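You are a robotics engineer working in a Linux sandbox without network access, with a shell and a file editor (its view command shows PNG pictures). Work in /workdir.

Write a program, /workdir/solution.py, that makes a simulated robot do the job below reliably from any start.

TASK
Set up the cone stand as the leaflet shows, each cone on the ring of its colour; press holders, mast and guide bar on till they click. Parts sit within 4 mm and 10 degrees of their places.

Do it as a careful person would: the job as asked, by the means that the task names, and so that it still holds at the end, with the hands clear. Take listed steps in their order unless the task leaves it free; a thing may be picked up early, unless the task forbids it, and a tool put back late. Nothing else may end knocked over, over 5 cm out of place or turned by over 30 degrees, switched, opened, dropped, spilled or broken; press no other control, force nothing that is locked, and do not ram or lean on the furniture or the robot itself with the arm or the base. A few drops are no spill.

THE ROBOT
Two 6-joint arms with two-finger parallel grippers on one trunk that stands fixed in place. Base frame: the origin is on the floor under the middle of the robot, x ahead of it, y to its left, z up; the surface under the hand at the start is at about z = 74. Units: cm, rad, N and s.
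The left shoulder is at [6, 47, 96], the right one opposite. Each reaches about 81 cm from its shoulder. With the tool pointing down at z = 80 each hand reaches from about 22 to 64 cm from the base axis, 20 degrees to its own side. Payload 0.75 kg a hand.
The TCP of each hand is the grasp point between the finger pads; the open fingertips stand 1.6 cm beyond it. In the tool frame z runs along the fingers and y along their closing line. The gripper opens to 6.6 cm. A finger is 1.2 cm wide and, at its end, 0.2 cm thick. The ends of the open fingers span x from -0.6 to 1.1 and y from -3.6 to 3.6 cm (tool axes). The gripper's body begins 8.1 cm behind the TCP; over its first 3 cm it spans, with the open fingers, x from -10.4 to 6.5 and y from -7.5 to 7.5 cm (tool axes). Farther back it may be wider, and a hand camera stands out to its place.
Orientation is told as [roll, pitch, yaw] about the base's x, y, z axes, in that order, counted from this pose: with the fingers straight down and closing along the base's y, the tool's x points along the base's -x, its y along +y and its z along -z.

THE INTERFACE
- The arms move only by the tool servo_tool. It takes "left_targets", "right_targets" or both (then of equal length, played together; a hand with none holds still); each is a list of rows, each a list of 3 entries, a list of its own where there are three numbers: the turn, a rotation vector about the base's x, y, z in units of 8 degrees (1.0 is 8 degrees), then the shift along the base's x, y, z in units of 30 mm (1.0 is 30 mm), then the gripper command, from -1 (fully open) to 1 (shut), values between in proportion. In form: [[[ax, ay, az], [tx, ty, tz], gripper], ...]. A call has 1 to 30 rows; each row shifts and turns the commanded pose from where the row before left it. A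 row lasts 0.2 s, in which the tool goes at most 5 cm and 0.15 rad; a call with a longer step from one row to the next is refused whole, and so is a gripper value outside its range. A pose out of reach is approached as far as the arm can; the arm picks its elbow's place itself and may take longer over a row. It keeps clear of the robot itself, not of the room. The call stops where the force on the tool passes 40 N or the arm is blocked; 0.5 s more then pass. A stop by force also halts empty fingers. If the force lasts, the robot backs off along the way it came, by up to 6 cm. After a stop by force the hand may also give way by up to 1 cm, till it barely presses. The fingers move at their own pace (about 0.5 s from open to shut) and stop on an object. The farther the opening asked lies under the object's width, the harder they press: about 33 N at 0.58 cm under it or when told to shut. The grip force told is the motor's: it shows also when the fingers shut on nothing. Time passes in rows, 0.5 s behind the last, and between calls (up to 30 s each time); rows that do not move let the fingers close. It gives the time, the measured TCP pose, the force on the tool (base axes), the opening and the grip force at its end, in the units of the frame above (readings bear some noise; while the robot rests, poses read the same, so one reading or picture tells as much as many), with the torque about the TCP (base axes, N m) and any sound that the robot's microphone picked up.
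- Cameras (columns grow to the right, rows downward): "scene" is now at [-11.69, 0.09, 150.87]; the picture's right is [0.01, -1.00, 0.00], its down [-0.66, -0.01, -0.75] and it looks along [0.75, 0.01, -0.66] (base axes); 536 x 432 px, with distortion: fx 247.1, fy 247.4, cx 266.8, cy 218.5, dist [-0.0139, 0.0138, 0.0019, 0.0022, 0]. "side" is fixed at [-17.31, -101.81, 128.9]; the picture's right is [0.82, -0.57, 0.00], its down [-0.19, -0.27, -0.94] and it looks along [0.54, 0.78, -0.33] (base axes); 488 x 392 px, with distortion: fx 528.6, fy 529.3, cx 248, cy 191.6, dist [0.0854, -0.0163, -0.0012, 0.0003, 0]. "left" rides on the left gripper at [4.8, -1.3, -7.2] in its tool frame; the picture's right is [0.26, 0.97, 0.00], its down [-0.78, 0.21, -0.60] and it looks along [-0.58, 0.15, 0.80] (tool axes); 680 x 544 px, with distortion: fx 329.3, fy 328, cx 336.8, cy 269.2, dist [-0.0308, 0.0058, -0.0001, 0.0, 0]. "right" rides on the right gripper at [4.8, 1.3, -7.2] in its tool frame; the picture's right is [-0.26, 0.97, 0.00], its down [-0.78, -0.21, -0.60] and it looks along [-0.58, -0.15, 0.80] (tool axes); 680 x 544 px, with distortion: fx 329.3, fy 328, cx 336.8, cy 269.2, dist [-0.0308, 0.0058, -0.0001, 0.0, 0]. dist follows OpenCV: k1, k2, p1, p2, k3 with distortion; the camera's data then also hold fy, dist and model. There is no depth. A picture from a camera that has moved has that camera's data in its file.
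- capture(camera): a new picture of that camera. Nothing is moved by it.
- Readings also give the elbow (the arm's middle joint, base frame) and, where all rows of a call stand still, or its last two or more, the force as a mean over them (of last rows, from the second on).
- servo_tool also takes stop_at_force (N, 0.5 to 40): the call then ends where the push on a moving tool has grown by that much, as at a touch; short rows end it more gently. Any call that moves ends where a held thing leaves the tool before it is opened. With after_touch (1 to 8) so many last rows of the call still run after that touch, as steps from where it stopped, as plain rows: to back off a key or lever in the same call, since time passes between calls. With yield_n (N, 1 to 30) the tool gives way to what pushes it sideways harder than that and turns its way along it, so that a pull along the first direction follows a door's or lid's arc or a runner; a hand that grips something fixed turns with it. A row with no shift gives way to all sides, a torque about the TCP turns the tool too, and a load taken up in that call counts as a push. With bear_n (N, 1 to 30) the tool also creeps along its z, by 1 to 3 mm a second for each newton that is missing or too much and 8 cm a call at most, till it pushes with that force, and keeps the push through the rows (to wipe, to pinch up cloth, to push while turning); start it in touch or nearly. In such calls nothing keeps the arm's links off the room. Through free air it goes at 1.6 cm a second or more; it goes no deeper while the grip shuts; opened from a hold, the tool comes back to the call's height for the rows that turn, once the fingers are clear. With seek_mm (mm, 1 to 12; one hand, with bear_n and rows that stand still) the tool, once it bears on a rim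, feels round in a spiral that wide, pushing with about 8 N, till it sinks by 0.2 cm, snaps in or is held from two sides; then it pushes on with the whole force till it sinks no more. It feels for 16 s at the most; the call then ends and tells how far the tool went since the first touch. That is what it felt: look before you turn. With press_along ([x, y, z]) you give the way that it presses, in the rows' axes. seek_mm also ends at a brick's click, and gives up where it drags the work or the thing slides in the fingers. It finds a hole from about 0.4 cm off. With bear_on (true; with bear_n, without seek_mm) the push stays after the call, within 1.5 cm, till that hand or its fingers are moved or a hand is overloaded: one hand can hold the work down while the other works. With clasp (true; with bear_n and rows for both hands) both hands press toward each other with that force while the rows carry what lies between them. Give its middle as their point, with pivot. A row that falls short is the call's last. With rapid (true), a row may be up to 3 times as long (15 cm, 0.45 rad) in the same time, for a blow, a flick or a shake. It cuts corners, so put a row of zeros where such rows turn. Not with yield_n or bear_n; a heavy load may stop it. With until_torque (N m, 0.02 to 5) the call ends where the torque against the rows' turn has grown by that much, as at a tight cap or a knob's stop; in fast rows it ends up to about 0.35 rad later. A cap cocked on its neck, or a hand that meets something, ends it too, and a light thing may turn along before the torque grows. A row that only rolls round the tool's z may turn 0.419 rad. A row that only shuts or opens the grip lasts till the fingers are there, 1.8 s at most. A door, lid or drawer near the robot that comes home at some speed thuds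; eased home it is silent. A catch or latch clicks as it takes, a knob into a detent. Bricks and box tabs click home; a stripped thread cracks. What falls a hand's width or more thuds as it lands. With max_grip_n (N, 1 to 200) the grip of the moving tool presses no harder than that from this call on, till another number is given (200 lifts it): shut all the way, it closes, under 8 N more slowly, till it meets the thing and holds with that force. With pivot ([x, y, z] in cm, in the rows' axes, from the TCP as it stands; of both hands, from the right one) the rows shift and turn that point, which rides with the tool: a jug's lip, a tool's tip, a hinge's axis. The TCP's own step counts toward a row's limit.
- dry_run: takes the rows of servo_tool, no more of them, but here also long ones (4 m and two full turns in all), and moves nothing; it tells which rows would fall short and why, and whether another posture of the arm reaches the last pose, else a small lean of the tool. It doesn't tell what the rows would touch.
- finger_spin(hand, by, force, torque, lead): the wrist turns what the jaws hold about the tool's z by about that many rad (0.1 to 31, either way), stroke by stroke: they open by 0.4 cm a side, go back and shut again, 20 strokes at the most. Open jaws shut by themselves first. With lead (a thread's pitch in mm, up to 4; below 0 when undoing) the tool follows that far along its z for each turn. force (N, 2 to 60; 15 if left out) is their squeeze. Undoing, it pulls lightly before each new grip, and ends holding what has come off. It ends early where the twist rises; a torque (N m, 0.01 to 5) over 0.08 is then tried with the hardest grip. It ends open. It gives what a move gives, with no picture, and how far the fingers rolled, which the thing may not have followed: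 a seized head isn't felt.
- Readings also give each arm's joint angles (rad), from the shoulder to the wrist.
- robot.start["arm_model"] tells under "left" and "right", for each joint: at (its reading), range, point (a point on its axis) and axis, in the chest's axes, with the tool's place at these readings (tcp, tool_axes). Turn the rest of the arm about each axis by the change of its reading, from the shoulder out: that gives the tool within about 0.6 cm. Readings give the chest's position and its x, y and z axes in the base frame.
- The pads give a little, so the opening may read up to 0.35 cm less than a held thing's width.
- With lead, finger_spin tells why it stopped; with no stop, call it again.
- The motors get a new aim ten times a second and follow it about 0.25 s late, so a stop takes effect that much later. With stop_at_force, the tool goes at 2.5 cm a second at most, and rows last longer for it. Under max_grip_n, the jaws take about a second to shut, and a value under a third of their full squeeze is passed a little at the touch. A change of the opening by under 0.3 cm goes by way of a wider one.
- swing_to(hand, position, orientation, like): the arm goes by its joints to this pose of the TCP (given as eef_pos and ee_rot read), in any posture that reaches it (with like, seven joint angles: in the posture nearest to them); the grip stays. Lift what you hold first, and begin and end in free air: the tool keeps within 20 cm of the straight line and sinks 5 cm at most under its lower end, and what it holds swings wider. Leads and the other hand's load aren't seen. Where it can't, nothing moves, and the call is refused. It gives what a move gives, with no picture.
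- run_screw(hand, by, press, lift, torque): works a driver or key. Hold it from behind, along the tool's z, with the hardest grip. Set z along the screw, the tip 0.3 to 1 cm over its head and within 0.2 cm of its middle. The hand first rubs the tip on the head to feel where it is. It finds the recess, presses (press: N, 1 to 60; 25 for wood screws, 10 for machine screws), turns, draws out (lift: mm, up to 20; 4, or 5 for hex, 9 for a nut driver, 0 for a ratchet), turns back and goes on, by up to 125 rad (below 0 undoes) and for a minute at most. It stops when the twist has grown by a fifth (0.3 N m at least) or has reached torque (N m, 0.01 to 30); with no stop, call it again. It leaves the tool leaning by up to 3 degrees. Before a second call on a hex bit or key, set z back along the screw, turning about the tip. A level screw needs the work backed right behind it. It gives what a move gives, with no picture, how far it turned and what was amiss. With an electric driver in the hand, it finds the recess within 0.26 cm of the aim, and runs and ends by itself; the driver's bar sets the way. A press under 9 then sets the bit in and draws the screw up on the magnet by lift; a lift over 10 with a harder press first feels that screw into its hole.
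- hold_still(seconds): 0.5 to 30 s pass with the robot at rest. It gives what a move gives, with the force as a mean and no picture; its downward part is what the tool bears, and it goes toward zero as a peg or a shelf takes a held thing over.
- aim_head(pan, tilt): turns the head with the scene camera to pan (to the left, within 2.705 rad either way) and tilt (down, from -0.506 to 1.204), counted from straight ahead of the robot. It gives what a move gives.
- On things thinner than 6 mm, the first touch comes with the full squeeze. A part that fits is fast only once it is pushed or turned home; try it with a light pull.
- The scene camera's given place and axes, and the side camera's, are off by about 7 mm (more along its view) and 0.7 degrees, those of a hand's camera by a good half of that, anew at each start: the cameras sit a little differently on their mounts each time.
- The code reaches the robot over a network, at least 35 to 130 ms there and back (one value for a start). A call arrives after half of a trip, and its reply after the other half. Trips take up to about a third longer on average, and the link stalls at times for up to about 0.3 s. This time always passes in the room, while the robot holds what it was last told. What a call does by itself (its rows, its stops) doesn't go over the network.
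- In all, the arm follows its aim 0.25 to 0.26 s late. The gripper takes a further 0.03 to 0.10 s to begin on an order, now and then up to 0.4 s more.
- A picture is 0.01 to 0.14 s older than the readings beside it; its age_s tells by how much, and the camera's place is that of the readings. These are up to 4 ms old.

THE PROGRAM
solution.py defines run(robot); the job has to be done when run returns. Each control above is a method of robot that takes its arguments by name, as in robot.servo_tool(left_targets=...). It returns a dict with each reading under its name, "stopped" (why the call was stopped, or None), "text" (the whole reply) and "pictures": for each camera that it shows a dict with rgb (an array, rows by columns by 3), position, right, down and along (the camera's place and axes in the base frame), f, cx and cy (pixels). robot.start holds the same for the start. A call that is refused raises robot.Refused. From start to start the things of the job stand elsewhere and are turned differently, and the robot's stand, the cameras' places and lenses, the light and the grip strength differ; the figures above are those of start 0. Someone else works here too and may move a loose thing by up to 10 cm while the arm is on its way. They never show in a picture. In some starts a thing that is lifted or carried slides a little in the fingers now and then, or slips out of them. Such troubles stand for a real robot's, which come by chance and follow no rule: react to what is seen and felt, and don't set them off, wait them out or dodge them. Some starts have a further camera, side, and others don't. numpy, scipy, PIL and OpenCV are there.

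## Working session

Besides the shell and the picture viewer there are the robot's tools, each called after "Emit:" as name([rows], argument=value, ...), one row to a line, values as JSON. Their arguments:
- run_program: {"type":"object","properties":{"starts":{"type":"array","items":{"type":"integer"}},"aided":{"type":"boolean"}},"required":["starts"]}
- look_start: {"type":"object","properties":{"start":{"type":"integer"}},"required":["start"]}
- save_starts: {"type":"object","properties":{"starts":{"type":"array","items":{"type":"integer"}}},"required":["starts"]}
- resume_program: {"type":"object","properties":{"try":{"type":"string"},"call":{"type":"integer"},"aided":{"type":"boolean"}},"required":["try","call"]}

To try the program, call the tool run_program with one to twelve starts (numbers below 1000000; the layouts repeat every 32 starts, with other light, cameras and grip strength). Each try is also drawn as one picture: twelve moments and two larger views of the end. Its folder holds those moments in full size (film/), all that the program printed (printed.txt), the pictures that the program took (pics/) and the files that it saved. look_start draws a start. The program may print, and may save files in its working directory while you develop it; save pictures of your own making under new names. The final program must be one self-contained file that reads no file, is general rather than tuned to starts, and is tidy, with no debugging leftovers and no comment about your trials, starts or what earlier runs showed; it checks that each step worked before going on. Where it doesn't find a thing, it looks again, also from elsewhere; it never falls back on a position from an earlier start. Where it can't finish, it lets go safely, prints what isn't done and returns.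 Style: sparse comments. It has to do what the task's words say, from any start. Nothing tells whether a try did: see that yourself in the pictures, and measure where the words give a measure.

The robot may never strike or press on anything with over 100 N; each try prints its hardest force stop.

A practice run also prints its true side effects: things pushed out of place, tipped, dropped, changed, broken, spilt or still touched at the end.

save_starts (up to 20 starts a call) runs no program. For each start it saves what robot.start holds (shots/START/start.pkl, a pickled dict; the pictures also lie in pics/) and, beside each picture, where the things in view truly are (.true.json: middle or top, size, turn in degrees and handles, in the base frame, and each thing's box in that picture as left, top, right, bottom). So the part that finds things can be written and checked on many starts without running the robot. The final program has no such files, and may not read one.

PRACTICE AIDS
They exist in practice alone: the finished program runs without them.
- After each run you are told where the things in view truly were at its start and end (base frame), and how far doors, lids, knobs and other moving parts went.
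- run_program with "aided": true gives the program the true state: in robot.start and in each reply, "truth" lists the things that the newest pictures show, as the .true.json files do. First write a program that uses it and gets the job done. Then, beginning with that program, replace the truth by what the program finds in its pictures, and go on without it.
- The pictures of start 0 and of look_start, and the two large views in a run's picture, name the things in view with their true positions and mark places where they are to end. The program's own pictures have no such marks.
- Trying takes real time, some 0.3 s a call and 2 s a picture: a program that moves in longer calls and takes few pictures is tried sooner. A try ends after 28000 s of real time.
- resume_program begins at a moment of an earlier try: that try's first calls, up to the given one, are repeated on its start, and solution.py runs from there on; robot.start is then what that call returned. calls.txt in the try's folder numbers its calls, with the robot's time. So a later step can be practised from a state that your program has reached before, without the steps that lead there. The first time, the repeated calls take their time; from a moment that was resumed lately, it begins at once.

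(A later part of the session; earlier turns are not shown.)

```bash
cd /workdir; cat src/c_models.py src/c_parts.py src/g_find.py
```

```text
# ---------------------------------------------------------------- shapes

def ring(radius, z=0.0, y=0.0, n=36):
    a = np.arange(n) * 2 * np.pi / n
    return np.c_[radius * np.cos(a), y + radius * np.sin(a), np.full(n, z)]


def lathe(*profile, y=0.0, n=36):
    return np.concatenate([ring(r, z, y, n) for r, z in profile])


def block(xs, ys, zs):
    return np.array([[x, y, z] for x in xs for y in ys for z in zs], float)


def both(a):
    return -a, a


class Solid:
    """A box, or with a taper a frustum round z, that the arms keep clear of."""

    def __init__(self, xs, ys, zs, taper=None):
        low, high = np.array([xs, ys, zs], float).T
        self.middle, self.half, self.taper = (low + high) / 2, np.abs(high - low) / 2, taper

    def distance(self, P):
        P = P - self.middle
        d = np.abs(P) - self.half
        if self.taper is not None:
            d = np.stack([np.hypot(P[..., 0], P[..., 1]) - self.half[0] - self.taper * P[..., 2], d[..., 2]], -1)
        return np.sqrt((np.maximum(d, 0) ** 2).sum(-1)) + np.minimum(d.max(-1), 0)


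def frustum(r0, r1, z0, z1, y=0.0, x=0.0):
    r = (r0 + r1) / 2
    return Solid((x - r, x + r), (y - r, y + r), (z0, z1), (r1 - r0) / (z1 - z0))


def balls(points, radius):
    return np.c_[points, np.full(len(points), radius)]


def rounded(x, y, r, zs):
    corners = block(both(x - r), both(y - r), zs)
    return (corners[:, None] + ring(r, n=12)).reshape(-1, 3)


PIN_Y = dict(zip(COLOURS, (12.0, 4.8, -4.8, -12.0)))
TABLE_Z, BOARD_Z, BASE_Z = 74.0, 75.3, 77.5
PIN_HEIGHT, SOCKET_HEIGHT = 3.8, 2.3
MAST_LENGTH, FOOT_LENGTH, TIP_LENGTH = 25.2, 2.2, 1.0

# The base's frame lies on its top face, with y along the row and the colour tabs toward -x.
BASE = [Piece(block(both(1.0), both(1.2), (0, SOCKET_HEIGHT)), "any", edges=False),
        Piece(block(both(0.425), both(0.625), [SOCKET_HEIGHT]), "darker", facing=EZ)]
BASE_BODY = [Piece(block(both(4.5), both(15.3), (BOARD_Z - BASE_Z, -0.3)), "any")]
BASE_SOLIDS = [Solid(both(4.6), both(15.5), (BOARD_Z - BASE_Z, 0)), Solid(both(1.0), both(1.2), (0, SOCKET_HEIGHT))]
for colour, y in PIN_Y.items():
    BASE += [Piece(ring(3.386, 0, y, 64), colour, "white", EZ),
             Piece(ring(2.092, 0, y, 48), "white", colour, EZ),
             Piece(block([-4.6], (y - 1.6, y + 1.6), (-0.63, -1.42)), "darker", facing=-EX, weight=0.5),
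             Piece(lathe((0.3, 0), (0.3, PIN_HEIGHT), y=y, n=8), "any", edges=False)]
    BASE_SOLIDS.append(frustum(0.3, 0.3, 0, PIN_HEIGHT, y))

# The board with the rests of the mast and the bar; its frame lies in the middle of its top face.
BOARD = [Piece(block(both(15), both(31), (TABLE_Z - BOARD_Z, 0)), "darker")]
BOARD_SOLID = Solid(both(15), both(31), (TABLE_Z - BOARD_Z, 0))
RESTS = [Solid((x - 1.15, x + 1.15), (y - 0.5, y + 0.5), (0, 1.4)) for x, y in ((-5, 6.3), (-5, -8), (-10.8, 8.6), (-10.8, -8.6))]

PLATFORM = [Piece(block((8, 19.5), (y - 8, y + 8), (80, 83.5)), "any") for y in range(-64, 65, 16)]

# The leaflet's frame lies in the middle of its lower edge, with z up its face.
LEAFLET = [Piece(block([0], both(21), (0, 29.7)), "white", facing=-EX)]
LEAFLET_SOLIDS = [Solid((-1, 1.5), both(21.7), (-0.5, 30.2)), Solid((0, 17), both(21.7), (0, 10)), Solid((0, 10), both(21.7), (0, 20))]
LEAFLET_LEAN = 0.48

HOLDER = [Piece(lathe((2.4, 0), (2.4, 0.28), n=48), "dark"),
          Piece(lathe((1.925, 0.28), (1.465, 4.05), (0.7, 4.2)), "dark", weight=0.4),
          Piece(ring(0.316, 4.2), "darker", facing=EZ)]

# Long parts come in lengths, so that those before the camera count while the rest lies behind it.
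# The steel mast looks grey where it lies; upright, it mirrors the table.
MAST, UPRIGHT_MAST = (
    [Piece(block(both(0.4), both(0.6), (0, FOOT_LENGTH)), "dark"),
     Piece(lathe((0.8, FOOT_LENGTH), (0.8, 3.45), (0.6, 3.7)), "dark"),
     Piece(block(both(0.25), both(0.375), (MAST_LENGTH - TIP_LENGTH, MAST_LENGTH)), look, weight=0.5)]
    + [Piece(lathe((0.5, z), (0.5, z + 4.1), n=24), look, weight=0.5) for z in 3.7 + 4.1 * np.arange(5)]
    for look in ("steel", "mirror"))

# The bar's frame lies at the mouth of its socket, with y along it.
BAR = [Piece(rounded(0.79, 1.5, 0.3, (0, 1.65)), "dark"),
       Piece(block(both(0.3), both(0.42), [0]), "darker", facing=-EZ, weight=0.3)]
BAR += [Piece(rounded(0.65, 3.3, 0.4, (0.885, 1.55)) + y * EY, "dark") for y in (-9.7, -3.9, 3.9, 9.7)]
BAR += [Piece(ring(0.48, z, y, 24), "lighter", "dark", facing)
        for y in PIN_Y.values() for z, facing in ((1.62, EZ), (0.85, -EZ))]
UPSIDE_DOWN = pose([0, 0, 2.44], about(1, np.pi))


def cone_model(colour):
    return [Piece(lathe((2.63, 0.81), (2.79, 1.1), (1.94, 9.6), (1.68, 9.9), n=48), colour),
            Piece(lathe((2.345, 0), (2.255, 0.81)), "grey", weight=0.7),
            Piece(lathe((1.14, 9.9), (1.05, 10.6)), "grey", weight=0.7),
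            Piece(ring(0.83, 10.6), "darker", facing=EZ),
            Piece(ring(2.045), "darker", facing=-EZ, weight=0.5)]


def finger_model(gap):
    """The pieces that the hand camera is aligned by, and those that hide things from it."""
    tip = block((-0.198, 0.782), (0, 0.204), [1.59])
    root = np.array([[-2.58, 0.653, -5], [1.606, 1.972, -2.5], [1.606, 0.41, -2.5]])
    seam = (0.96 * root + 0.04 * root.mean(0))[:, None] + 0.1 * np.r_[np.eye(3), -np.eye(3)]
    whole = np.r_[tip, block((-3.0, 2.3), (0.75, 3.0), [-6]), block((-1.7, 1.606), [1.972], [-2.5])]
    heel = np.r_[block((-3.0, 3.1), (0.65, 2.8), (-5.1, -7.5)), block([2.0], (0.5, 2.65), [-3.9])]
    edges, cover = [], []
    for side in (1, -1):
        place = lambda X: (X.reshape(-1, 3) + [0, gap / 2, 0]) * [1, side, 1]
        edges += [Piece(place(np.r_[tip, root]), "black"), Piece(place(seam), "black", edges=False)]
        cover += [Piece(place(whole), "any"), Piece(place(heel), "any")]
    return edges, cover


def find_mount(view, tool, gap):
    """The hand camera's true pose in the tool frame, from the outline of the fingers."""
    view.T = inv(tool) @ view.read
    edges, _ = finger_model(gap)
    prior = spread((0.25, 0.25, 0.6), 0.3, view.T[:3, :3])
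    best = Fit(np.eye(4), prior)
    for along in (0, -0.6, 0.6, -1.2, 1.2, -1.8, 1.8):
        T = best_shift(view, edges, pose(along * view.T[:3, 2]), (), 36)
        fit = fit_model(view, edges, T, prior, reaches=(16, 10, 6, 3, 2, 2), centre=np.eye(4))
        best = max(best, fit, key=lambda f: f.support)
        if best.support > 0.9:
            break
    return inv(best.T) @ view.T, best.support


# ---------------------------------------------------------------- parts and the ways to grip them

PINCH = np.array([0.29, 0, 0.7])


class Kind:
    """A kind of part. Grips are tool poses in the part's frame, turns its symmetries, rests the ways it may lie."""

    def __init__(self, solids, shell, middle, width, length, turns, entry, openings, rests, pinches, clicks=True):
        self.solids, self.shell, self.middle = solids, shell, np.array(middle, float)
        self.width, self.length, self.entry, self.clicks = width, length, entry, clicks
        self.turns, self.round = pose(R=about(2, np.arange(turns) * 2 * np.pi / turns)), turns > 2
        self.wide, self.narrow = openings
        self.rests = [(about(2, heading * DEG) @ about(1, tilt * DEG) @ about(2, roll * DEG), liking)
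                      for headings, tilt, roll, liking in rests for heading in headings]
        points, ways, closings, likings = (np.array(a * 2, float) for a in map(list, zip(*pinches)))
        closings[len(pinches):] *= -1
        likings[len(pinches):] -= 0.5 * self.round
        R = np.stack([np.cross(closings, ways), closings, ways], -1)
        self.grips, self.likings = pose(points - R @ PINCH, R), likings
        self.firm, self.steady = self.is_firm(self.grips), self.is_steady(self.grips)

    def is_firm(self, grip):
        """Whether the pads, and not just the tips, are on the part."""
        return np.min([s.distance(grip[..., :3, 3] + grip[..., :3, :3] @ PINCH) for s in self.solids], 0) < 0.25

    def is_steady(self, grip):
        """Whether a firm grip is also so near the axis that the part won't swing when it is pressed on."""
        return self.is_firm(grip) & (np.linalg.norm(grip[..., :2, 3] + grip[..., :2, :3] @ PINCH, axis=-1) < 4.3)

    def differ(self, A, B):
        """The angle between two turns of the part, its symmetries aside."""
        if self.round:
            return angle(A[:, 2], B[:, 2])
        return min(np.linalg.norm(turn_of(A @ T[:3, :3] @ B.T)) for T in self.turns)


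def round_pinch(height, slant, liking, heading=0, short=0.0):
    """A pinch on the axis, or so far short of it; slant (degrees) is the fingers' angle from straight down it."""
    R = about(2, heading * DEG)
    return height * EZ - short * R @ EX, R @ about(1, -slant * DEG) @ -EZ, R @ EY, liking


def mast_pinches():
    return [round_pinch(z, slant, -((z - 11) / 8) ** 2 - ((slant - 65) / 60) ** 2 - 3 * short, heading, short)
            for z in (9, 11.5, 14, 16.5, 19) for heading in range(0, 180, 15)
            for slants, short in (((35, 45, 55, 65, 75, 90, 110), 0), ((55, 70, 90), 0.5)) for slant in slants]


def bar_pinches():
    pinches = [([0, 0, 2.1], -EZ, EX, -3)]
    for y in (0, 2.6, -2.6, 3.4, -3.4, 6.4, -6.4, 10.2, -10.2):
        for slant in range(-70, 71, 10):
            way, liking = about(0, slant * DEG) @ -EZ, -0.3 * abs(y) - abs(slant) / 200
            pinches += [([0, y, 1.25 if y else 1.1], way, EX, liking), ([0, y, 1.25 if y else 0.45], -way, EX, liking - 1)]
            if slant % 20 == 0:
                across = about(2, slant * DEG) @ EX
                pinches.append(([0, y, 1.25], across, EZ, liking - 2) if y else ([-0.3, 0, 0.85], across, EZ, liking - 1.5))
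    return pinches


HOLDER_KIND = Kind(
    solids=[frustum(2.4, 2.4, 0, 0.28), frustum(1.93, 1.45, 0.28, 4.2)],
    shell=balls(np.r_[ring(2, 0.3, n=10), ring(1.3, 2.2, n=6), ring(1.1, 3.8, n=6)], 0.45),
    middle=[0, 0, 1.9], width=3.6, length=5.5, turns=24, entry=PIN_HEIGHT, openings=(5.8, 5.0),
    rests=[([0], 0, 0, 1), (range(0, 360, 45), 15, 0, 0.96), (range(0, 360, 30), 29, 0, 0.96),
           (range(0, 360, 20), 103.5, 0, 0.88), ([0], 180, 0, 0.85)],
    pinches=[round_pinch(2.2, slant, -((slant - 33) / 35) ** 2)
             for slant in (0, 15, 25, 35, 42, 49, 56, 65, 90, 115, 140, 170)])

CONE_KIND = Kind(
    solids=[frustum(2.35, 2.35, 0, 0.8), frustum(2.82, 1.92, 0.8, 9.9), frustum(1.15, 1.05, 9.9, 10.6)],
    shell=balls(np.concatenate([ring(2.2 - 0.1 * z, z, n=9) for z in (0.6, 3, 5.5, 8, 10)]), 0.65),
    middle=[0, 0, 4.9], width=4.8, length=11, turns=24, entry=3.9, openings=(6.6, 6.2), clicks=False,
    rests=[([0], 0, 0, 1), (range(0, 360, 45), 16, 0, 0.92), (range(0, 360, 10), 95.7, 0, 0.98)],
    pinches=[round_pinch(z, slant, -((z - 6.3) / 3.5) ** 2 - ((slant - 50) / 70) ** 2)
             for z in (3.5, 5, 6.5, 8.3) for slant in (0, 20, 35, 45, 55, 65, 75, 85, 100, 112, 122, 131, 140)])

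MAST_KIND = Kind(
    solids=[frustum(0.8, 0.8, 0, 3.7), frustum(0.5, 0.5, 3.7, MAST_LENGTH)],
    shell=balls(np.linspace(0.5, MAST_LENGTH - 0.5, 20)[:, None] * EZ, 0.7),
    middle=[0, 0, MAST_LENGTH / 2], width=1.2, length=MAST_LENGTH, turns=2, entry=FOOT_LENGTH, openings=(3.4, 3.0),
    rests=[(range(0, 360, 4), 90, 90, 1)], pinches=mast_pinches())

BAR_KIND = Kind(
    solids=[Solid(both(0.8), both(1.5), (0, 1.65)), Solid(both(0.65), both(13), (0.85, 1.65))],
    shell=np.r_[balls(np.linspace(-12.5, 12.5, 20)[:, None] * EY + 1.2 * EZ, 0.6), balls(block([0], both(0.8), [0.6]), 0.8)],
    middle=[0, 0, 1.2], width=1.4, length=26, turns=2, entry=TIP_LENGTH, openings=(3.6, 3.4),
    rests=[(range(0, 180, 5), 0, 0, 1), (range(0, 180, 5), 180, 0, 0.97), (range(0, 360, 5), 90, 0, 0.9)],
    pinches=bar_pinches())


class Part:
    """A thing to be fitted. Its pose is kept in the frame of what bears it: a hand, the base or the room."""

    def __init__(self, name, kind, pieces, look):
        self.name, self.kind, self.pieces, self.look = name, kind, pieces, look
        self.bearer = self.local = self.cov = self.seat = self.viewer = None
        self.fitted, self.mishaps = False, 0

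    @property
    def known(self):
        return self.local is not None

    @property
    def T(self):
        return self.local if self.bearer is None else self.bearer.frame() @ self.local

    @property
    def middle(self):
        return apply(self.T, self.kind.middle)

    @property
    def loose(self):
        return self.known and self.bearer is None

    def put(self, T, bearer=None):
        self.bearer, self.local = bearer, T if bearer is None else inv(bearer.frame()) @ T

    def blur(self, shift, twist):
        """Adds doubt (cm, degrees) about the middle; cov is that of the origin, in the part's own axes."""
        more = moved_cov(np.linalg.inv(spread(shift, twist)), -self.kind.middle)
        self.cov = more if self.cov is None else self.cov + more

    def forget(self):
        self.bearer = self.local = self.cov = None
        self.fitted = False


# ---------------------------------------------------------------- finding things anywhere in a picture

BOARD_COLOUR = np.array([175, 140, 106])
LACKS = {"yellow": (-0.15, -0.05, 1), "green": (1, 0.5, 0.92), "red": (0.15, 0.93, 1), "blue": (1, 0.58, 0.08)}


def grown(mask, pixels):
    return cv2.dilate(mask, cv2.getStructuringElement(cv2.MORPH_ELLIPSE, (2 * int(pixels) + 1,) * 2))


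def likeness_at(view, look, X):
    uv = view.project(X)
    return sample(view.likeness(look), uv) * view.open_at(uv)


def guess_base(view):
    """The pose in which the base's four colour rings, each with white round it, best match the picture."""
    step = 0.4
    xs, ys = np.arange(24, 82, step), np.arange(-45, 45, step)
    grid = np.stack([*np.meshgrid(xs, ys, indexing="ij"), np.full((len(xs), len(ys)), BASE_Z)], -1)
    plan, radius = np.log(sample(view.rgb, view.project(grid)) + 6), np.hypot(*np.mgrid[-11:12, -11:12]) * step

    def mean(image, inner, outer):
        band = ((radius > inner) & (radius < outer)).astype(np.float32)
        return cv2.filter2D(image, -1, band / band.sum())

    lack = mean(plan, 3.7, 4.4) - mean(plan, 2.4, 3.1)
    white = mean(likeness_at(view, "white", grid), 3.7, 4.4) * soft(np.linalg.norm(lack, axis=-1), 0.02, 0.15)
    rings = {colour: white * soft(unit(lack) @ unit(np.array(LACKS[colour])), 0.85, 0.97) for colour in COLOURS}
    best = 1.1, None
    for yaw in np.arange(-180, 180, 2) * DEG:
        total = sum(np.roll(rings[colour], np.round([y * np.sin(yaw) / step, -y * np.cos(yaw) / step]).astype(int), (0, 1))
                    for colour, y in PIN_Y.items())
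        total = cv2.GaussianBlur(total, (0, 0), 1.5)
        if total.max() > best[0]:
            best = total.max(), pose(grid.reshape(-1, 3)[total.argmax()], about(2, yaw))
    return best[1]


def colour_gain(view, board):
    """Gains that give the bare board its usual colour in this camera."""
    uv = view.project(apply(board, block(np.arange(-13, 14.0), np.r_[-29:-16, 17:30], [0])))
    uv = uv[view.open_at(uv)]
    if len(uv) < 100:
        return view.gain
    colours = sample(view.rgb, uv[None])[0]
    colours = colours[np.abs(np.log(colours + 6) - np.median(np.log(colours + 6), 0)).max(1) < 0.2]
    return view.gain * BOARD_COLOUR / np.median(colours, 0) if len(colours) > 60 else view.gain


def find_board(view, base):
    """The board that the base stands on."""
    T = base @ pose([-5.5, 0, BOARD_Z - BASE_Z])
    fit = fit_model(view, BOARD, T, spread((2, 2, 0.05), (0.1, 0.1, 3)), [(BASE_BODY, base)], (12, 8, 5, 3, 2))
    return fit.T if fit.support > 0.6 and np.linalg.norm(between(T, fit.T)[:3]) > 2 else T


def find_leaflet(view, board):
    """The leaflet's pose, by its white face against the table."""
    x, y, yaw = (a.ravel() for a in np.meshgrid(np.arange(12, 45, 1.5), np.arange(-30, 31, 1.5), np.arange(-40, 41, 5) * DEG))
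    T = board @ pose(np.c_[x, y, np.full(len(x), TABLE_Z - BOARD_Z)], about(2, yaw) @ about(1, LEAFLET_LEAN))
    rim = lambda d: np.r_[block([0], np.linspace(-18, 18, 7), (d, 29.7 - d)), block([0], both(21 - d), (4, 11, 18, 25))]
    inside, outside = (likeness_at(view, "white", apply(T, rim(d))).mean(1) for d in (1, -2))
    best = np.argmax(inside - outside)
    if inside[best] - outside[best] < 0.2:
        raise Trouble("the leaflet wasn't found")
    return fit_model(view, LEAFLET, T[best], spread((2, 2, 0.1), (0.3, 1, 5)), (), (6, 4, 2)).T


def filled(view, pieces, T, others):
    """How much of a model's visible face has its look."""
    X, _, K = outline(view, pieces, T, others)
    shares = []
    for k in np.unique(K):
        look = pieces[k].look
        if look in COLOURS + ("dark",):
            inner = apply(T, 0.6 * X[K == k] + 0.4 * pieces[k].points.mean(0))
            inner = inner[in_sight(view, inner, [([p for p in pieces if p.look != look], T), *others])]
            shares += list(sample(view.likeness(look), view.project(inner)[None])[0]) if len(inner) else []
    return np.mean(shares) if len(shares) > 8 else 0.5


def hub_shown(view, T, others):
    """How much of the outline of the bar's hub meets an edge; it tells which side is up."""
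    X, N, K = outline(view, BAR, T, others)
    if np.sum(K == 0) < 15:
        return np.nan
    offset, quality = find_edges(view, BAR, K, view.project(apply(T, X)), N, 2)
    return np.mean(((quality > 0.15) & (np.abs(offset) < 1.2))[K == 0])


def lengthwise(view, pieces, T, others, axis, within=1.5):
    """How well a slender part's outline meets the edges, and the share of its ends and marks that do."""
    X, N, K = outline(view, pieces, T, others)
    if len(X) < 10:
        return 0, np.nan
    uv = view.project(apply(T, X))
    offset, quality = find_edges(view, pieces, K, uv, N, int(within) + 1)
    met = (quality > 0.15) & (np.abs(offset) < within + np.array([p.shiny for p in pieces])[K])
    across = np.abs((unit(view.project(apply(T, X + axis)) - uv) * N).sum(1)) > 0.6
    marks = across | np.array([np.ptp(p.points @ axis) < 3.5 for p in pieces])[K]
    return (met - 0.5) @ (1 + 2 * marks), met[marks].mean() if marks.sum() >= 12 else np.nan


def likely_slides(view, pieces, T, others, axis):
    """The few places along its own length at which a slender part is most likely to be."""
    slides = np.arange(-8, 8.1, 0.25)
    worth, chosen = np.array([lengthwise(view, pieces, T @ pose(d * axis), others, axis, 4)[0] for d in slides]), []
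    for d in slides[np.argsort(-worth)]:
        if len(chosen) < 3 and all(abs(d - other) > 1.1 for other in chosen):
            chosen.append(d)
    return [T @ pose(d * axis) for d in chosen]


def foot_turn(view, T, others):
    """How far the mast is turned about its own axis from T. Its oblong foot shows that only aslant from the collar."""
    if not 0.45 < unit(apply(inv(T), view.eye))[2] < 0.9:
        return 0
    foot, turns, scores = MAST[:2], np.arange(0, 180, 6) * DEG, []
    for S in T @ pose(R=about(2, turns)):
        cov = moved_cov(np.linalg.inv(spread(0.25, (1, 1, 2), S[:3, :3])), -FOOT_LENGTH * S[:3, 2])
        S = fit_model(view, foot, S, np.linalg.inv(cov), others, (7, 4, 2)).T
        X, N, K = outline(view, foot, S, others, 2.0)
        if np.sum(K == 0) < 24 or np.sum(K == 1) < 10:
            return 0
        offset, quality = find_edges(view, foot, K, view.project(apply(S, X)), N, 3)
        scores.append(np.mean(((quality > 0.15) * np.exp(-(offset - np.median(offset[K == 1])) ** 2 / 1.3))[K == 0]))
    scores = np.array(scores) - 0.08 * (np.abs(np.sin(turns)) > 0.4)
    return np.angle(np.exp((scores - scores.max()) / 0.025 + 2j * turns).sum()) / 2 if scores.max() > 0.68 else 0


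def marked(view, pieces, T):
    """From -1 to 1: whether the holes that face the camera show."""
    shown = []
    for piece in pieces:
        if piece.look == "darker":
            middle = piece.points.mean(0)
            inner, outer = (view.project(apply(T, middle + k * (piece.points - middle))) for k in (0.5, 1.25 + 0.3 / np.ptp(piece.points[:, 0])))
            if unit(view.eye - apply(T, middle)) @ T[:3, :3] @ piece.facing > 0.3 and view.open_at(outer).all():
                inner, outer = (sample(view.likeness("level"), uv[None]).mean() for uv in (inner, outer))
                shown.append(2 * soft(outer - inner, 0.05, 0.3) - 1)
    return np.mean(shown) if shown else 0.0


def resting(room, part, R, eye, sight):
    """The pose with this turn in which the part has its middle on a line of sight and lies on the ground."""
    P, height = (np.concatenate([p.points for p in part.pieces]) - part.kind.middle) @ R.T, BOARD_Z + 2
    for _ in range(3):
        middle = eye + sight * (height - eye[2]) / min(sight[2], -1e-3)
        height = (room.ground(middle + P) - P[:, 2]).max()
    middle = eye + sight * (height - eye[2]) / min(sight[2], -1e-3)
    return pose(middle - R @ part.kind.middle, R)


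def match_shape(view, room, part, evidence, spot):
    """The poses, with their likings, in which a part that rests near a spot best covers the evidence."""
    kind = part.kind
    body = [p for p in part.pieces if p.facing is None and p.look != "grey"]
    small, cut = view.patch(spot, 1.05 * kind.length + 1, min(45 / kind.length + 1.5, 7))
    evidence = cut(evidence)
    placed = lambda R, pixel: resting(room, part, R, view.eye, small.rays(pixel)[0])

    def match(R, liking, pixel):
        shape = cv2.erode(small.paint(small.blank(), body, placed(R, pixel)), np.ones((2, 2)))
        u, v, w, h = cv2.boundingRect(shape)
        if not w:
            return -np.inf, 0, R, liking, pixel
        sums = cv2.matchTemplate(evidence, shape[v:v + h, u:u + w].astype(np.float32), cv2.TM_CCORR)
        _, most, _, at = cv2.minMaxLoc(sums)
        return most * liking, most / shape.sum(), R, liking, pixel + np.array(at) - [u, v]

    score, chosen = lambda trial: trial[0], []
    for trial in sorted((match(R, liking, small.project(spot)) for R, liking in kind.rests), key=score, reverse=True):
        if len(chosen) < 5 and all(kind.differ(trial[2], other[2]) > 0.24 for other in chosen):
            chosen.append(trial)
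    if not kind.round:
        places = lambda R, pixel: small.project(apply(placed(R, pixel), kind.shell[3:17:2, :3]))
        chosen = [max((match(R, liking, place) for place in places(R, pixel)), key=score) for _, _, R, liking, pixel in chosen]
    chosen = [max((match(about(2, a * DEG) @ R, liking, pixel) for a in (-3.5, -1.7, 0, 1.7, 3.5)), key=score)
              for _, _, R, liking, pixel in chosen]
    most = max(map(score, chosen))
    return [(placed(R, pixel), liking) for covered, share, R, liking, pixel in chosen if covered > 0.7 * most and share > 0.25]


def find_part(view, room, part, others, unseen, count=1):
    """Fits of a part wherever it lies in the picture, best first. unseen masks what tells nothing."""
    kind, found = part.kind, []
    evidence = (view.likeness(part.look) * 1.7 - 0.7) * (unseen == 0)
    scale = view.K[0, 0] / (view.eye[2] - BOARD_Z)
    peaks = cv2.GaussianBlur(evidence, (0, 0), kind.width * scale / 4)
    for _ in range(count + 3):
        _, most, _, at = cv2.minMaxLoc(peaks)
        if most < 0.25 or sum(fit.support > 0.65 for fit in found) >= count:
            break
        fits = []
        for T, liking in match_shape(view, room, part, evidence, view.at_height(at, BOARD_Z + kind.width / 2)[0]):
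            cov = moved_cov(np.linalg.inv(spread((1, 1, 0.4 if kind.round else 1), 7)), -T[:3, :3] @ kind.middle)
            fit = fit_model(view, part.pieces, T, np.linalg.inv(cov), others, (np.clip(scale, 4, 14), 5, 3, 2, 2))
            if fit.count > 12 and fit.support > 0.45 and filled(view, part.pieces, fit.T, others) > 0.45:
                fits.append(((fit.support + 0.1 * marked(view, part.pieces, fit.T)) * liking * fit.count ** 0.3, fit))
        cv2.circle(peaks, at, int(max(kind.width, 5) * scale * 0.6), 0, -1)
        if fits:
            found.append(max(fits, key=lambda pair: pair[0])[1])
            taken = grown(view.paint(view.blank(), part.pieces, found[-1].T), 0.5 * scale + 1) > 0
            peaks[taken], evidence[taken] = 0, np.minimum(evidence[taken], 0)
    return sorted(found, key=lambda fit: -fit.support * fit.count ** 0.3)


def find_clues(view, unseen):
    """Points on the table round each patch that is unlike wood, the largest patch first."""
    odd = cv2.morphologyEx(((view.likeness("odd") > 0.5) & (unseen == 0)).astype(np.uint8), cv2.MORPH_CLOSE, np.ones((3, 3)))
    _, labels, stats, _ = cv2.connectedComponentsWithStats(odd)
    clues = []
    for k in 1 + np.argsort(-stats[1:, cv2.CC_STAT_AREA]):
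        pixels = np.argwhere(labels == k)[:, ::-1]
        if len(pixels) >= 14:
            clues.append(view.at_height(pixels[np.random.default_rng(0).permutation(len(pixels))[:24]], BOARD_Z + 2))
    return clues
```

```bash
cd /workdir; cat src/h_job.py
```

```text
# ---------------------------------------------------------------- seeing and moving

class Rig:
    """Both arms with their cameras, and what they know of the room."""

    def __init__(self, robot):
        self.robot, self.errors = robot, Errors()
        self.left, self.right = self.arms = [Arm(robot, name, self.errors) for name in ("left", "right")]
        self.left.other, self.right.other, self.right.heard = self.right, self.left, self.left.heard
        self.holders = [Part("a holder", HOLDER_KIND, HOLDER, "dark") for _ in COLOURS]
        self.cones = [Part(f"the {colour} cone", CONE_KIND, cone_model(colour), colour) for colour in COLOURS]
        self.mast, self.bar = Part("the mast", MAST_KIND, MAST, "steel"), Part("the guide bar", BAR_KIND, BAR, "dark")
        self.parts = self.holders + self.cones + [self.mast, self.bar]
        self.room = Room(self.errors, self.parts)
        self.head_error, self.head_gain = pose(), 1.0
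        self.base_touched = self.base_lost = False

    def lose(self, part):
        for arm in self.arms:
            if arm.load is part:
                arm.load = None
        part.forget()
        self.room.unsure = True

    def hiders(self, arm, parts):
        return [(p.pieces, p.T) for p in parts if p.known] + [(a.cover(), a.tool()) for a in self.arms if a is not arm]

    def around(self, part, arm=None):
        """The models that may hide some of a part from that arm's camera."""
        return self.hiders(arm, [p for p in self.parts if p is not part]) + [(BASE + BASE_BODY, self.errors.frame())]

    def stand(self):
        """The base and what is fitted to it, as one model."""
        return BASE + [piece.moved(p.local, 0.15) for p in self.holders + self.cones if p.fitted
                       for piece in p.pieces if piece.look != "grey"]

    def unseen(self, view, arm, look):
        """Masks what is no table, or shows something known that might be taken for a part of that look."""
        mask = view.blank()
        alike = [p for p in BASE if p.look in (look, "any", "darker")] + BASE_BODY * (look in ("steel", "odd"))
        things = [(alike, self.errors.frame()), (LEAFLET, self.room.leaflet), (PLATFORM, self.head_error)]
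        for pieces, T in things + [(p.pieces, p.T) for p in self.parts if p.known]:
            view.paint(mask, pieces, T)
        for a in self.arms:
            for centre, radius in list(zip(*self.room.standing(a)))[-7 if a is arm else 0:]:
                if view.depth(centre) > radius:
                    at, size = view.project(centre).clip(-9e3, 9e3), (radius + 1) * view.K[0, 0] / view.depth(centre)
                    cv2.circle(mask, at.astype(int).tolist(), int(size), 1, -1)
        pixels = np.stack(np.meshgrid(np.arange(0, view.width, 4), np.arange(0, view.height, 4)), -1)
        x, y, _ = apply(inv(self.room.board), view.at_height(pixels, TABLE_Z)).T
        beside = ((x < -19.3) | (x > 60) | (np.abs(y) > 67)).astype(np.uint8).reshape(pixels.shape[:2])
        beside = cv2.resize(beside, None, fx=4, fy=4)[:view.height, :view.width]
        return grown(mask, 0.3 * view.K[0, 0] / (view.eye[2] - BOARD_Z) + 1.5) | view.blocked | beside

    def shift_room(self, D):
        """Keeps the room in step with a better idea of where the untouched base stands."""
        self.room.board, self.room.leaflet, self.head_error = D @ self.room.board, D @ self.room.leaflet, D @ self.head_error
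        for part in self.parts:
            if part.loose:
                part.put(D @ part.T)

    def sight_base(self, arm, view):
        """Learns from the base in a hand's picture. None if too little of it should show."""
        B, model = self.errors.frame(), self.stand()
        others = self.hiders(arm, [p for p in self.parts if not (p.fitted and p.kind.round)])
        X = outline(view, model, B, others)[0]
        if len(X) < 60:
            return None
        cov = moved_cov(self.errors.base_cov(arm), B[:3, :3] @ X.mean(0))
        reach = np.clip(3 * np.sqrt(np.trace(cov[:3, :3])) * view.K[0, 0] / view.depth(apply(B, X.mean(0))), 6, 75)
        for reach in (reach, 50) if reach < 30 else (reach,):
            start = best_shift(view, model, B, others, reach) if reach > 8 else B
            steps = (20, 14, 9, 5, 3, 2, 2) if reach > 20 else (7, 4, 2, 2)
            fit = fit_model(view, model, start, spread(2, 4), others, steps, B)
            if fit.support > 0.55 and fit.count > 45:
                doubt = 2 * np.linalg.inv(fit.info) + moved_cov(np.linalg.inv(spread(0.025, 0.12)), -B[:3, :3] @ X.mean(0))
                learnt = self.errors.learn(arm, fit.T, doubt)
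                if not learnt and fit.support > 0.7 and fit.count > 100:
                    self.base_touched = True
                    self.errors.doubt_base(1.5, 5)
                    self.errors.moved_far(arm)
                    learnt = self.errors.learn(arm, fit.T, doubt)
                if not self.base_touched:
                    self.shift_room(self.errors.frame() @ inv(B))
                view.T = arm.tool() @ arm.mount
                return learnt
        self.base_lost = self.base_lost or (len(X) > 250 and fit.support < 0.35)
        return False

    def in_socket(self, T):
        return np.linalg.norm(apply(inv(self.errors.frame()), T[:3, 3])) < SOCKET_HEIGHT + 0.4

    def measure(self, part, view, arm, doubts, needed=0.45):
        """Fits a part, allowing for ever more doubt (cm, degrees). None if too little of it should show."""
        T, others = part.T, self.around(part, arm)
        pieces = UPRIGHT_MAST if part is self.mast and T[2, 2] > 0.9 else part.pieces
        X = outline(view, pieces, T, others)[0]
        if len(X) < 25:
            return None
        lever, best = X.mean(0), Fit(T, None)

        def refit(start, shift, twist):
            axes, cov = np.kron(np.eye(2), start[:3, :3]), part.cov + moved_cov(np.linalg.inv(spread(shift, twist)), -lever)
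            reach = 2 * np.sqrt(np.trace(moved_cov(cov, lever)[:3, :3])) * view.K[0, 0] / view.depth(apply(T, lever))
            fit = search_model(view, pieces, start, np.linalg.inv(axes @ cov @ axes.T), others, np.clip(reach, 4, 60))
            return fit if fit.count >= 18 and filled(view, pieces, fit.T, others) > 0.4 else Fit(start, None)

        def better(fit, least):
            return fit if fit.support > max(best.support + 0.08, least) else best

        for shift, twist in doubts:
            if best.support < 0.7:
                best = better(refit(T, shift, twist), 0)
        if part is self.bar or (part is self.mast and part.bearer not in (arm, self.errors)):
            axis = EZ if part is self.mast else EY
            worth, marks = lengthwise(view, pieces, best.T, others, axis)
            for start in () if marks > 0.85 and best.support > 0.7 else likely_slides(view, pieces, T, others, axis):
                fit = refit(start, 0.3, 3)
                more, marks = lengthwise(view, pieces, fit.T, others, axis)
                if more > worth + 12 and marks > 0.6 and fit.support > 0.65:
                    best, worth = fit, more
        if best.support < 0.6 and part.bearer in self.arms:
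            pinch = part.bearer.tool() @ pose(PINCH)
            for swing in (8, -8, 17, -17, 27, -27, 38, -38):
                if best.support < 0.8:
                    best = better(refit(pinch @ pose(R=about(1, swing * DEG)) @ inv(pinch) @ T, 0.6, 6), 0.65)
        moved = part.loose and not part.kind.round and np.linalg.norm(apply(best.T, lever) - apply(T, lever)) > 1.5
        if best.support < needed or moved:
            if part.loose and len(X) > 40 and filled(view, pieces, T, others) < 0.2:
                self.lose(part)
            return False
        if part is self.bar and hub_shown(view, best.T, others) < 0.8:
            fit = refit(best.T @ UPSIDE_DOWN, 0.3, 8)
            if hub_shown(view, fit.T, others) > hub_shown(view, best.T, others) + 0.2 and fit.support > best.support - 0.05:
                best = fit
        twist = foot_turn(view, best.T, others) if part is self.mast and not self.in_socket(best.T) else 0
        if abs(twist) > 3 * DEG:
            fit = refit(best.T @ pose(R=about(2, twist)), 0.3, 1.5)
            best = fit if fit.support > best.support - 0.1 else best
        axes = np.kron(np.eye(2), best.T[:3, :3])
        part.put(best.T, part.bearer)
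        part.cov, part.viewer = axes.T @ np.linalg.inv(best.info) @ axes, arm
        return True

    def look(self, arm, *wanted):
        """Takes a hand's picture and learns from it; its found tells which parts were about where expected."""
        view = arm.capture()
        view.base, view.found = self.sight_base(arm, view), {}
        for part in self.parts:
            if part.known and part.bearer is arm:
                view.found[part] = self.measure(part, view, arm, [(0.05, 0.7), (0.3, 4), (0.8, 12)])
            elif part.known and part.bearer is arm.other and part.viewer is arm:
                view.found[part] = self.measure(part, view, arm, [(0.08, 0.3), (0.3, 2), (0.9, 10)])
            elif part.known and (part in wanted or part.bearer is arm.other):
                view.found[part] = self.measure(part, view, arm, [(0.3, 2), (0.9, 10)])
            elif part.loose and view.depth(part.middle) < 35:
                view.found[part] = self.measure(part, view, arm, [(0.25 if view.base else 0.5, 1.5)])
        return view

    def check(self, arm, went):
        if arm.load and arm.gap < 0.25:
            part = arm.load
            self.lose(part)
            raise Trouble(f"{part.name} slipped out of the hand")
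        if not went:
            raise Trouble(f"the {arm.name} arm was stopped: {arm.stopped or 'out of reach'}")

    def travel(self, arm, goal, tries=2):
        if arm.ease(goal) < -0.3:
            raise Trouble(f"the {arm.name} arm can't reach")
        for margin in (2.0, 1.3, 0.7):
            chain = self.room.route(arm, goal, margin)
            if chain is not None:
                break
        else:
            raise Trouble(f"no free way for the {arm.name} arm")
        path = []
        for a, b in zip(chain, chain[1:]):
            count = int(np.abs((b - a) * [1.5, 1.5, 1.2, 0.8, 0.8, 0.6]).max() / (0.07 if arm.load else 0.1)) + 3
            ramp = np.cumsum(np.minimum(np.minimum(np.arange(count), np.arange(count)[::-1]) + 1, 3))
            path += list(a + (b - a) * (ramp / ramp[-1])[:, None])
        went = arm.follow(path)
        if np.abs(chain[-1] - chain[0]).max() > 0.12:
            self.errors.moved_far(arm)
            if arm.load:
                arm.load.viewer = None
        if not (went or arm.stopped) and tries:
            return self.travel(arm, goal, tries - 1)
        self.check(arm, went)

    def slide(self, arm, *goals, pace=1.2, free=True):
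        """Goes along straight lines through the poses."""
        path = np.concatenate([arm.line(b, pace, a) for a, b in zip((None,) + goals, goals)])
        if arm.ease(path).min() < min(arm.ease(arm.q), -0.25) - 0.05 or np.abs(np.diff(path, axis=0)).max(initial=0) > 0.5:
            raise Trouble(f"the {arm.name} arm can't reach")
        self.check(arm, arm.follow(path, free))
        if free and np.linalg.norm(between(arm.tool(), goals[-1])[:3]) > 1.8:
            raise Trouble(f"the {arm.name} hand was held up")

    def park(self, arm):
        if np.abs(arm.q - PARKED).max() > 0.1:
            arm.opening = 0 if arm.load else OPEN
            self.travel(arm, PARKED)

    def viewpoint(self, arm, points, distance, along, insist=1.0, later=None):
        arm.opening = 0 if arm.load else OPEN
        q = plan_view(self.room, arm, points, distance, np.array(along, float), insist, later)
        if q is None:
            raise Trouble(f"no place for the {arm.name} camera")
        return q

    def view(self, arm, points, distance, along, *wanted):
        self.travel(arm, self.viewpoint(arm, points, distance, along))
        return self.look(arm, *wanted)

    def calibrate(self, arm):
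        """Finds how the hand's camera truly sits, trying again before another background if need be."""
        pic = self.robot.start.get("pictures", {}).get(arm.name)
        for waist in (0.3, 0, 0.6, None):
            view = View(pic or self.robot.capture(camera=arm.name)["pictures"][arm.name])
            arm.mount, support = find_mount(view, arm.told, arm.gap)
            if support > 0.6 or waist is None:
                break
            pic = None
            self.travel(arm, PARKED + [waist, 0, 0, 0, 0, 0])

    def overview(self, tilt=0.88):
        """The head camera's picture, with the arms out of the way."""
        for arm in self.arms[::-1]:
            self.park(arm)
        self.robot.aim_head(pan=0, tilt=tilt)
        view = View(self.robot.capture(camera="scene")["pictures"]["scene"], self.head_gain)
        view.T = self.head_error @ view.read
        return view

    def find_base(self):
        """Finds the base anywhere, and at first the board and the leaflet too; then both hands look at it."""
        for tilt in (0.88, 0.7, 1.05):
            view = self.overview(tilt)
            B = guess_base(view)
            if B is not None:
                break
        else:
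            raise Trouble("the base wasn't found")
        B = fit_model(view, BASE, B, spread((1, 1, 0.05), (0.1, 0.1, 3)), (), (3, 2, 2)).T
        self.errors.place_base(B, 1.5, 1.5)
        if self.room.board is None:
            board = find_board(view, B)
            self.head_gain = colour_gain(view, board)
            self.room.leaflet, self.room.board = find_leaflet(view.regained(self.head_gain), board), board
        else:
            self.base_touched = True
        self.base_lost, seen = False, 0
        for arm in self.arms:
            self.park(arm.other)
            for middle, distance, along in ((-9, 30, (0.3, 0.2 * arm.side, -1)), (-7, 19, (0.5, arm.side, -0.75))):
                points = np.concatenate([ring(3, 0, arm.side * middle + y, 5) for y in both(0.15 * distance)])
                view = self.view(arm, apply(self.errors.frame(), points), distance, along)
                seen += bool(view.base)
                if distance > 25:
                    arm.gain = colour_gain(view, self.room.board)
                    self.identify(view.regained(arm.gain), arm)
        if seen < 2:
            self.base_lost = True
            raise Trouble("the hands didn't see the base")

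    def identify(self, view, arm):
        """Finds, in a hand's picture, the missing parts that it shows whole."""
        glimpsed = view.blank()
        for group in [[cone] for cone in self.cones] + [self.holders, [self.bar], [self.mast]]:
            missing = [part for part in group if not part.known]
            if not missing:
                continue
            part = missing[0]
            unseen = self.unseen(view, arm, part.look) | grown(glimpsed, 4)
            for fit in find_part(view, self.room, part, self.around(part, arm), unseen, len(missing)):
                P = apply(fit.T, part.kind.shell[:, :3])
                shown = view.open_at(view.project(P), 6)
                whole = shown.mean() > 0.95 if part.kind.round else shown.mean() > 0.75 and shown[[0, 19]].all()
                if missing and whole and fit.support > 0.55 and fit.count > 22 and view.depth(P).mean() < 55:
                    missing[0].put(fit.T)
                    missing.pop(0).blur(0.35, 4)
                view.paint(glimpsed, part.pieces, fit.T)
        self.room.unsure = self.room.unsure and not all(part.known for part in self.parts)

    def search(self, needed):
        """Looks for missing parts where the head camera shows something, and for needed ones all over the table."""
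        scene = self.overview()
        for attempt, (distance, lean) in enumerate(((28, 0.15), (22, -0.3), (33, 0.4))):
            self.room.unsure = True
            looked = np.zeros((1, 3))
            for _ in range(14):
                if all(part.known for part in (needed if attempt else self.parts)):
                    break
                clues = find_clues(scene, self.unseen(scene, None, "odd"))
                if attempt == 2:
                    clues += [apply(self.room.board, ring(9, 1, y, 8) + x * EX) for y in (40, 14, -14, -40) for x in (-8, 14)]
                clues = [c for c in clues if np.linalg.norm(looked - c.mean(0), axis=1).min() > 3]
                if not clues:
                    break
                middle = self.errors.x[1]
                last = self.left if np.abs(self.left.q - PARKED).max() > 0.1 else self.right
                clue = next((c for c in clues if (c[:, 1].mean() - middle) * last.side < 8), clues[0])
                arm = last if (clue[:, 1].mean() - middle) * last.side < 8 else last.other
                looked = np.r_[looked, [clue.mean(0)]]
                self.park(arm.other)
                points = np.r_[clue, 1.3 * clue - 0.3 * clue.mean(0), ring(4, n=8) + clue.mean(0)]
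                arm.opening = OPEN
                q = plan_view(self.room, arm, points, distance, np.array([lean, 0.2 * arm.side, -1]))
                if q is not None:
                    self.travel(arm, q)
                    self.identify(self.look(arm), arm)
        self.room.unsure = False
        for part in needed:
            if not part.known:
                raise Trouble(f"{part.name} wasn't found")
```

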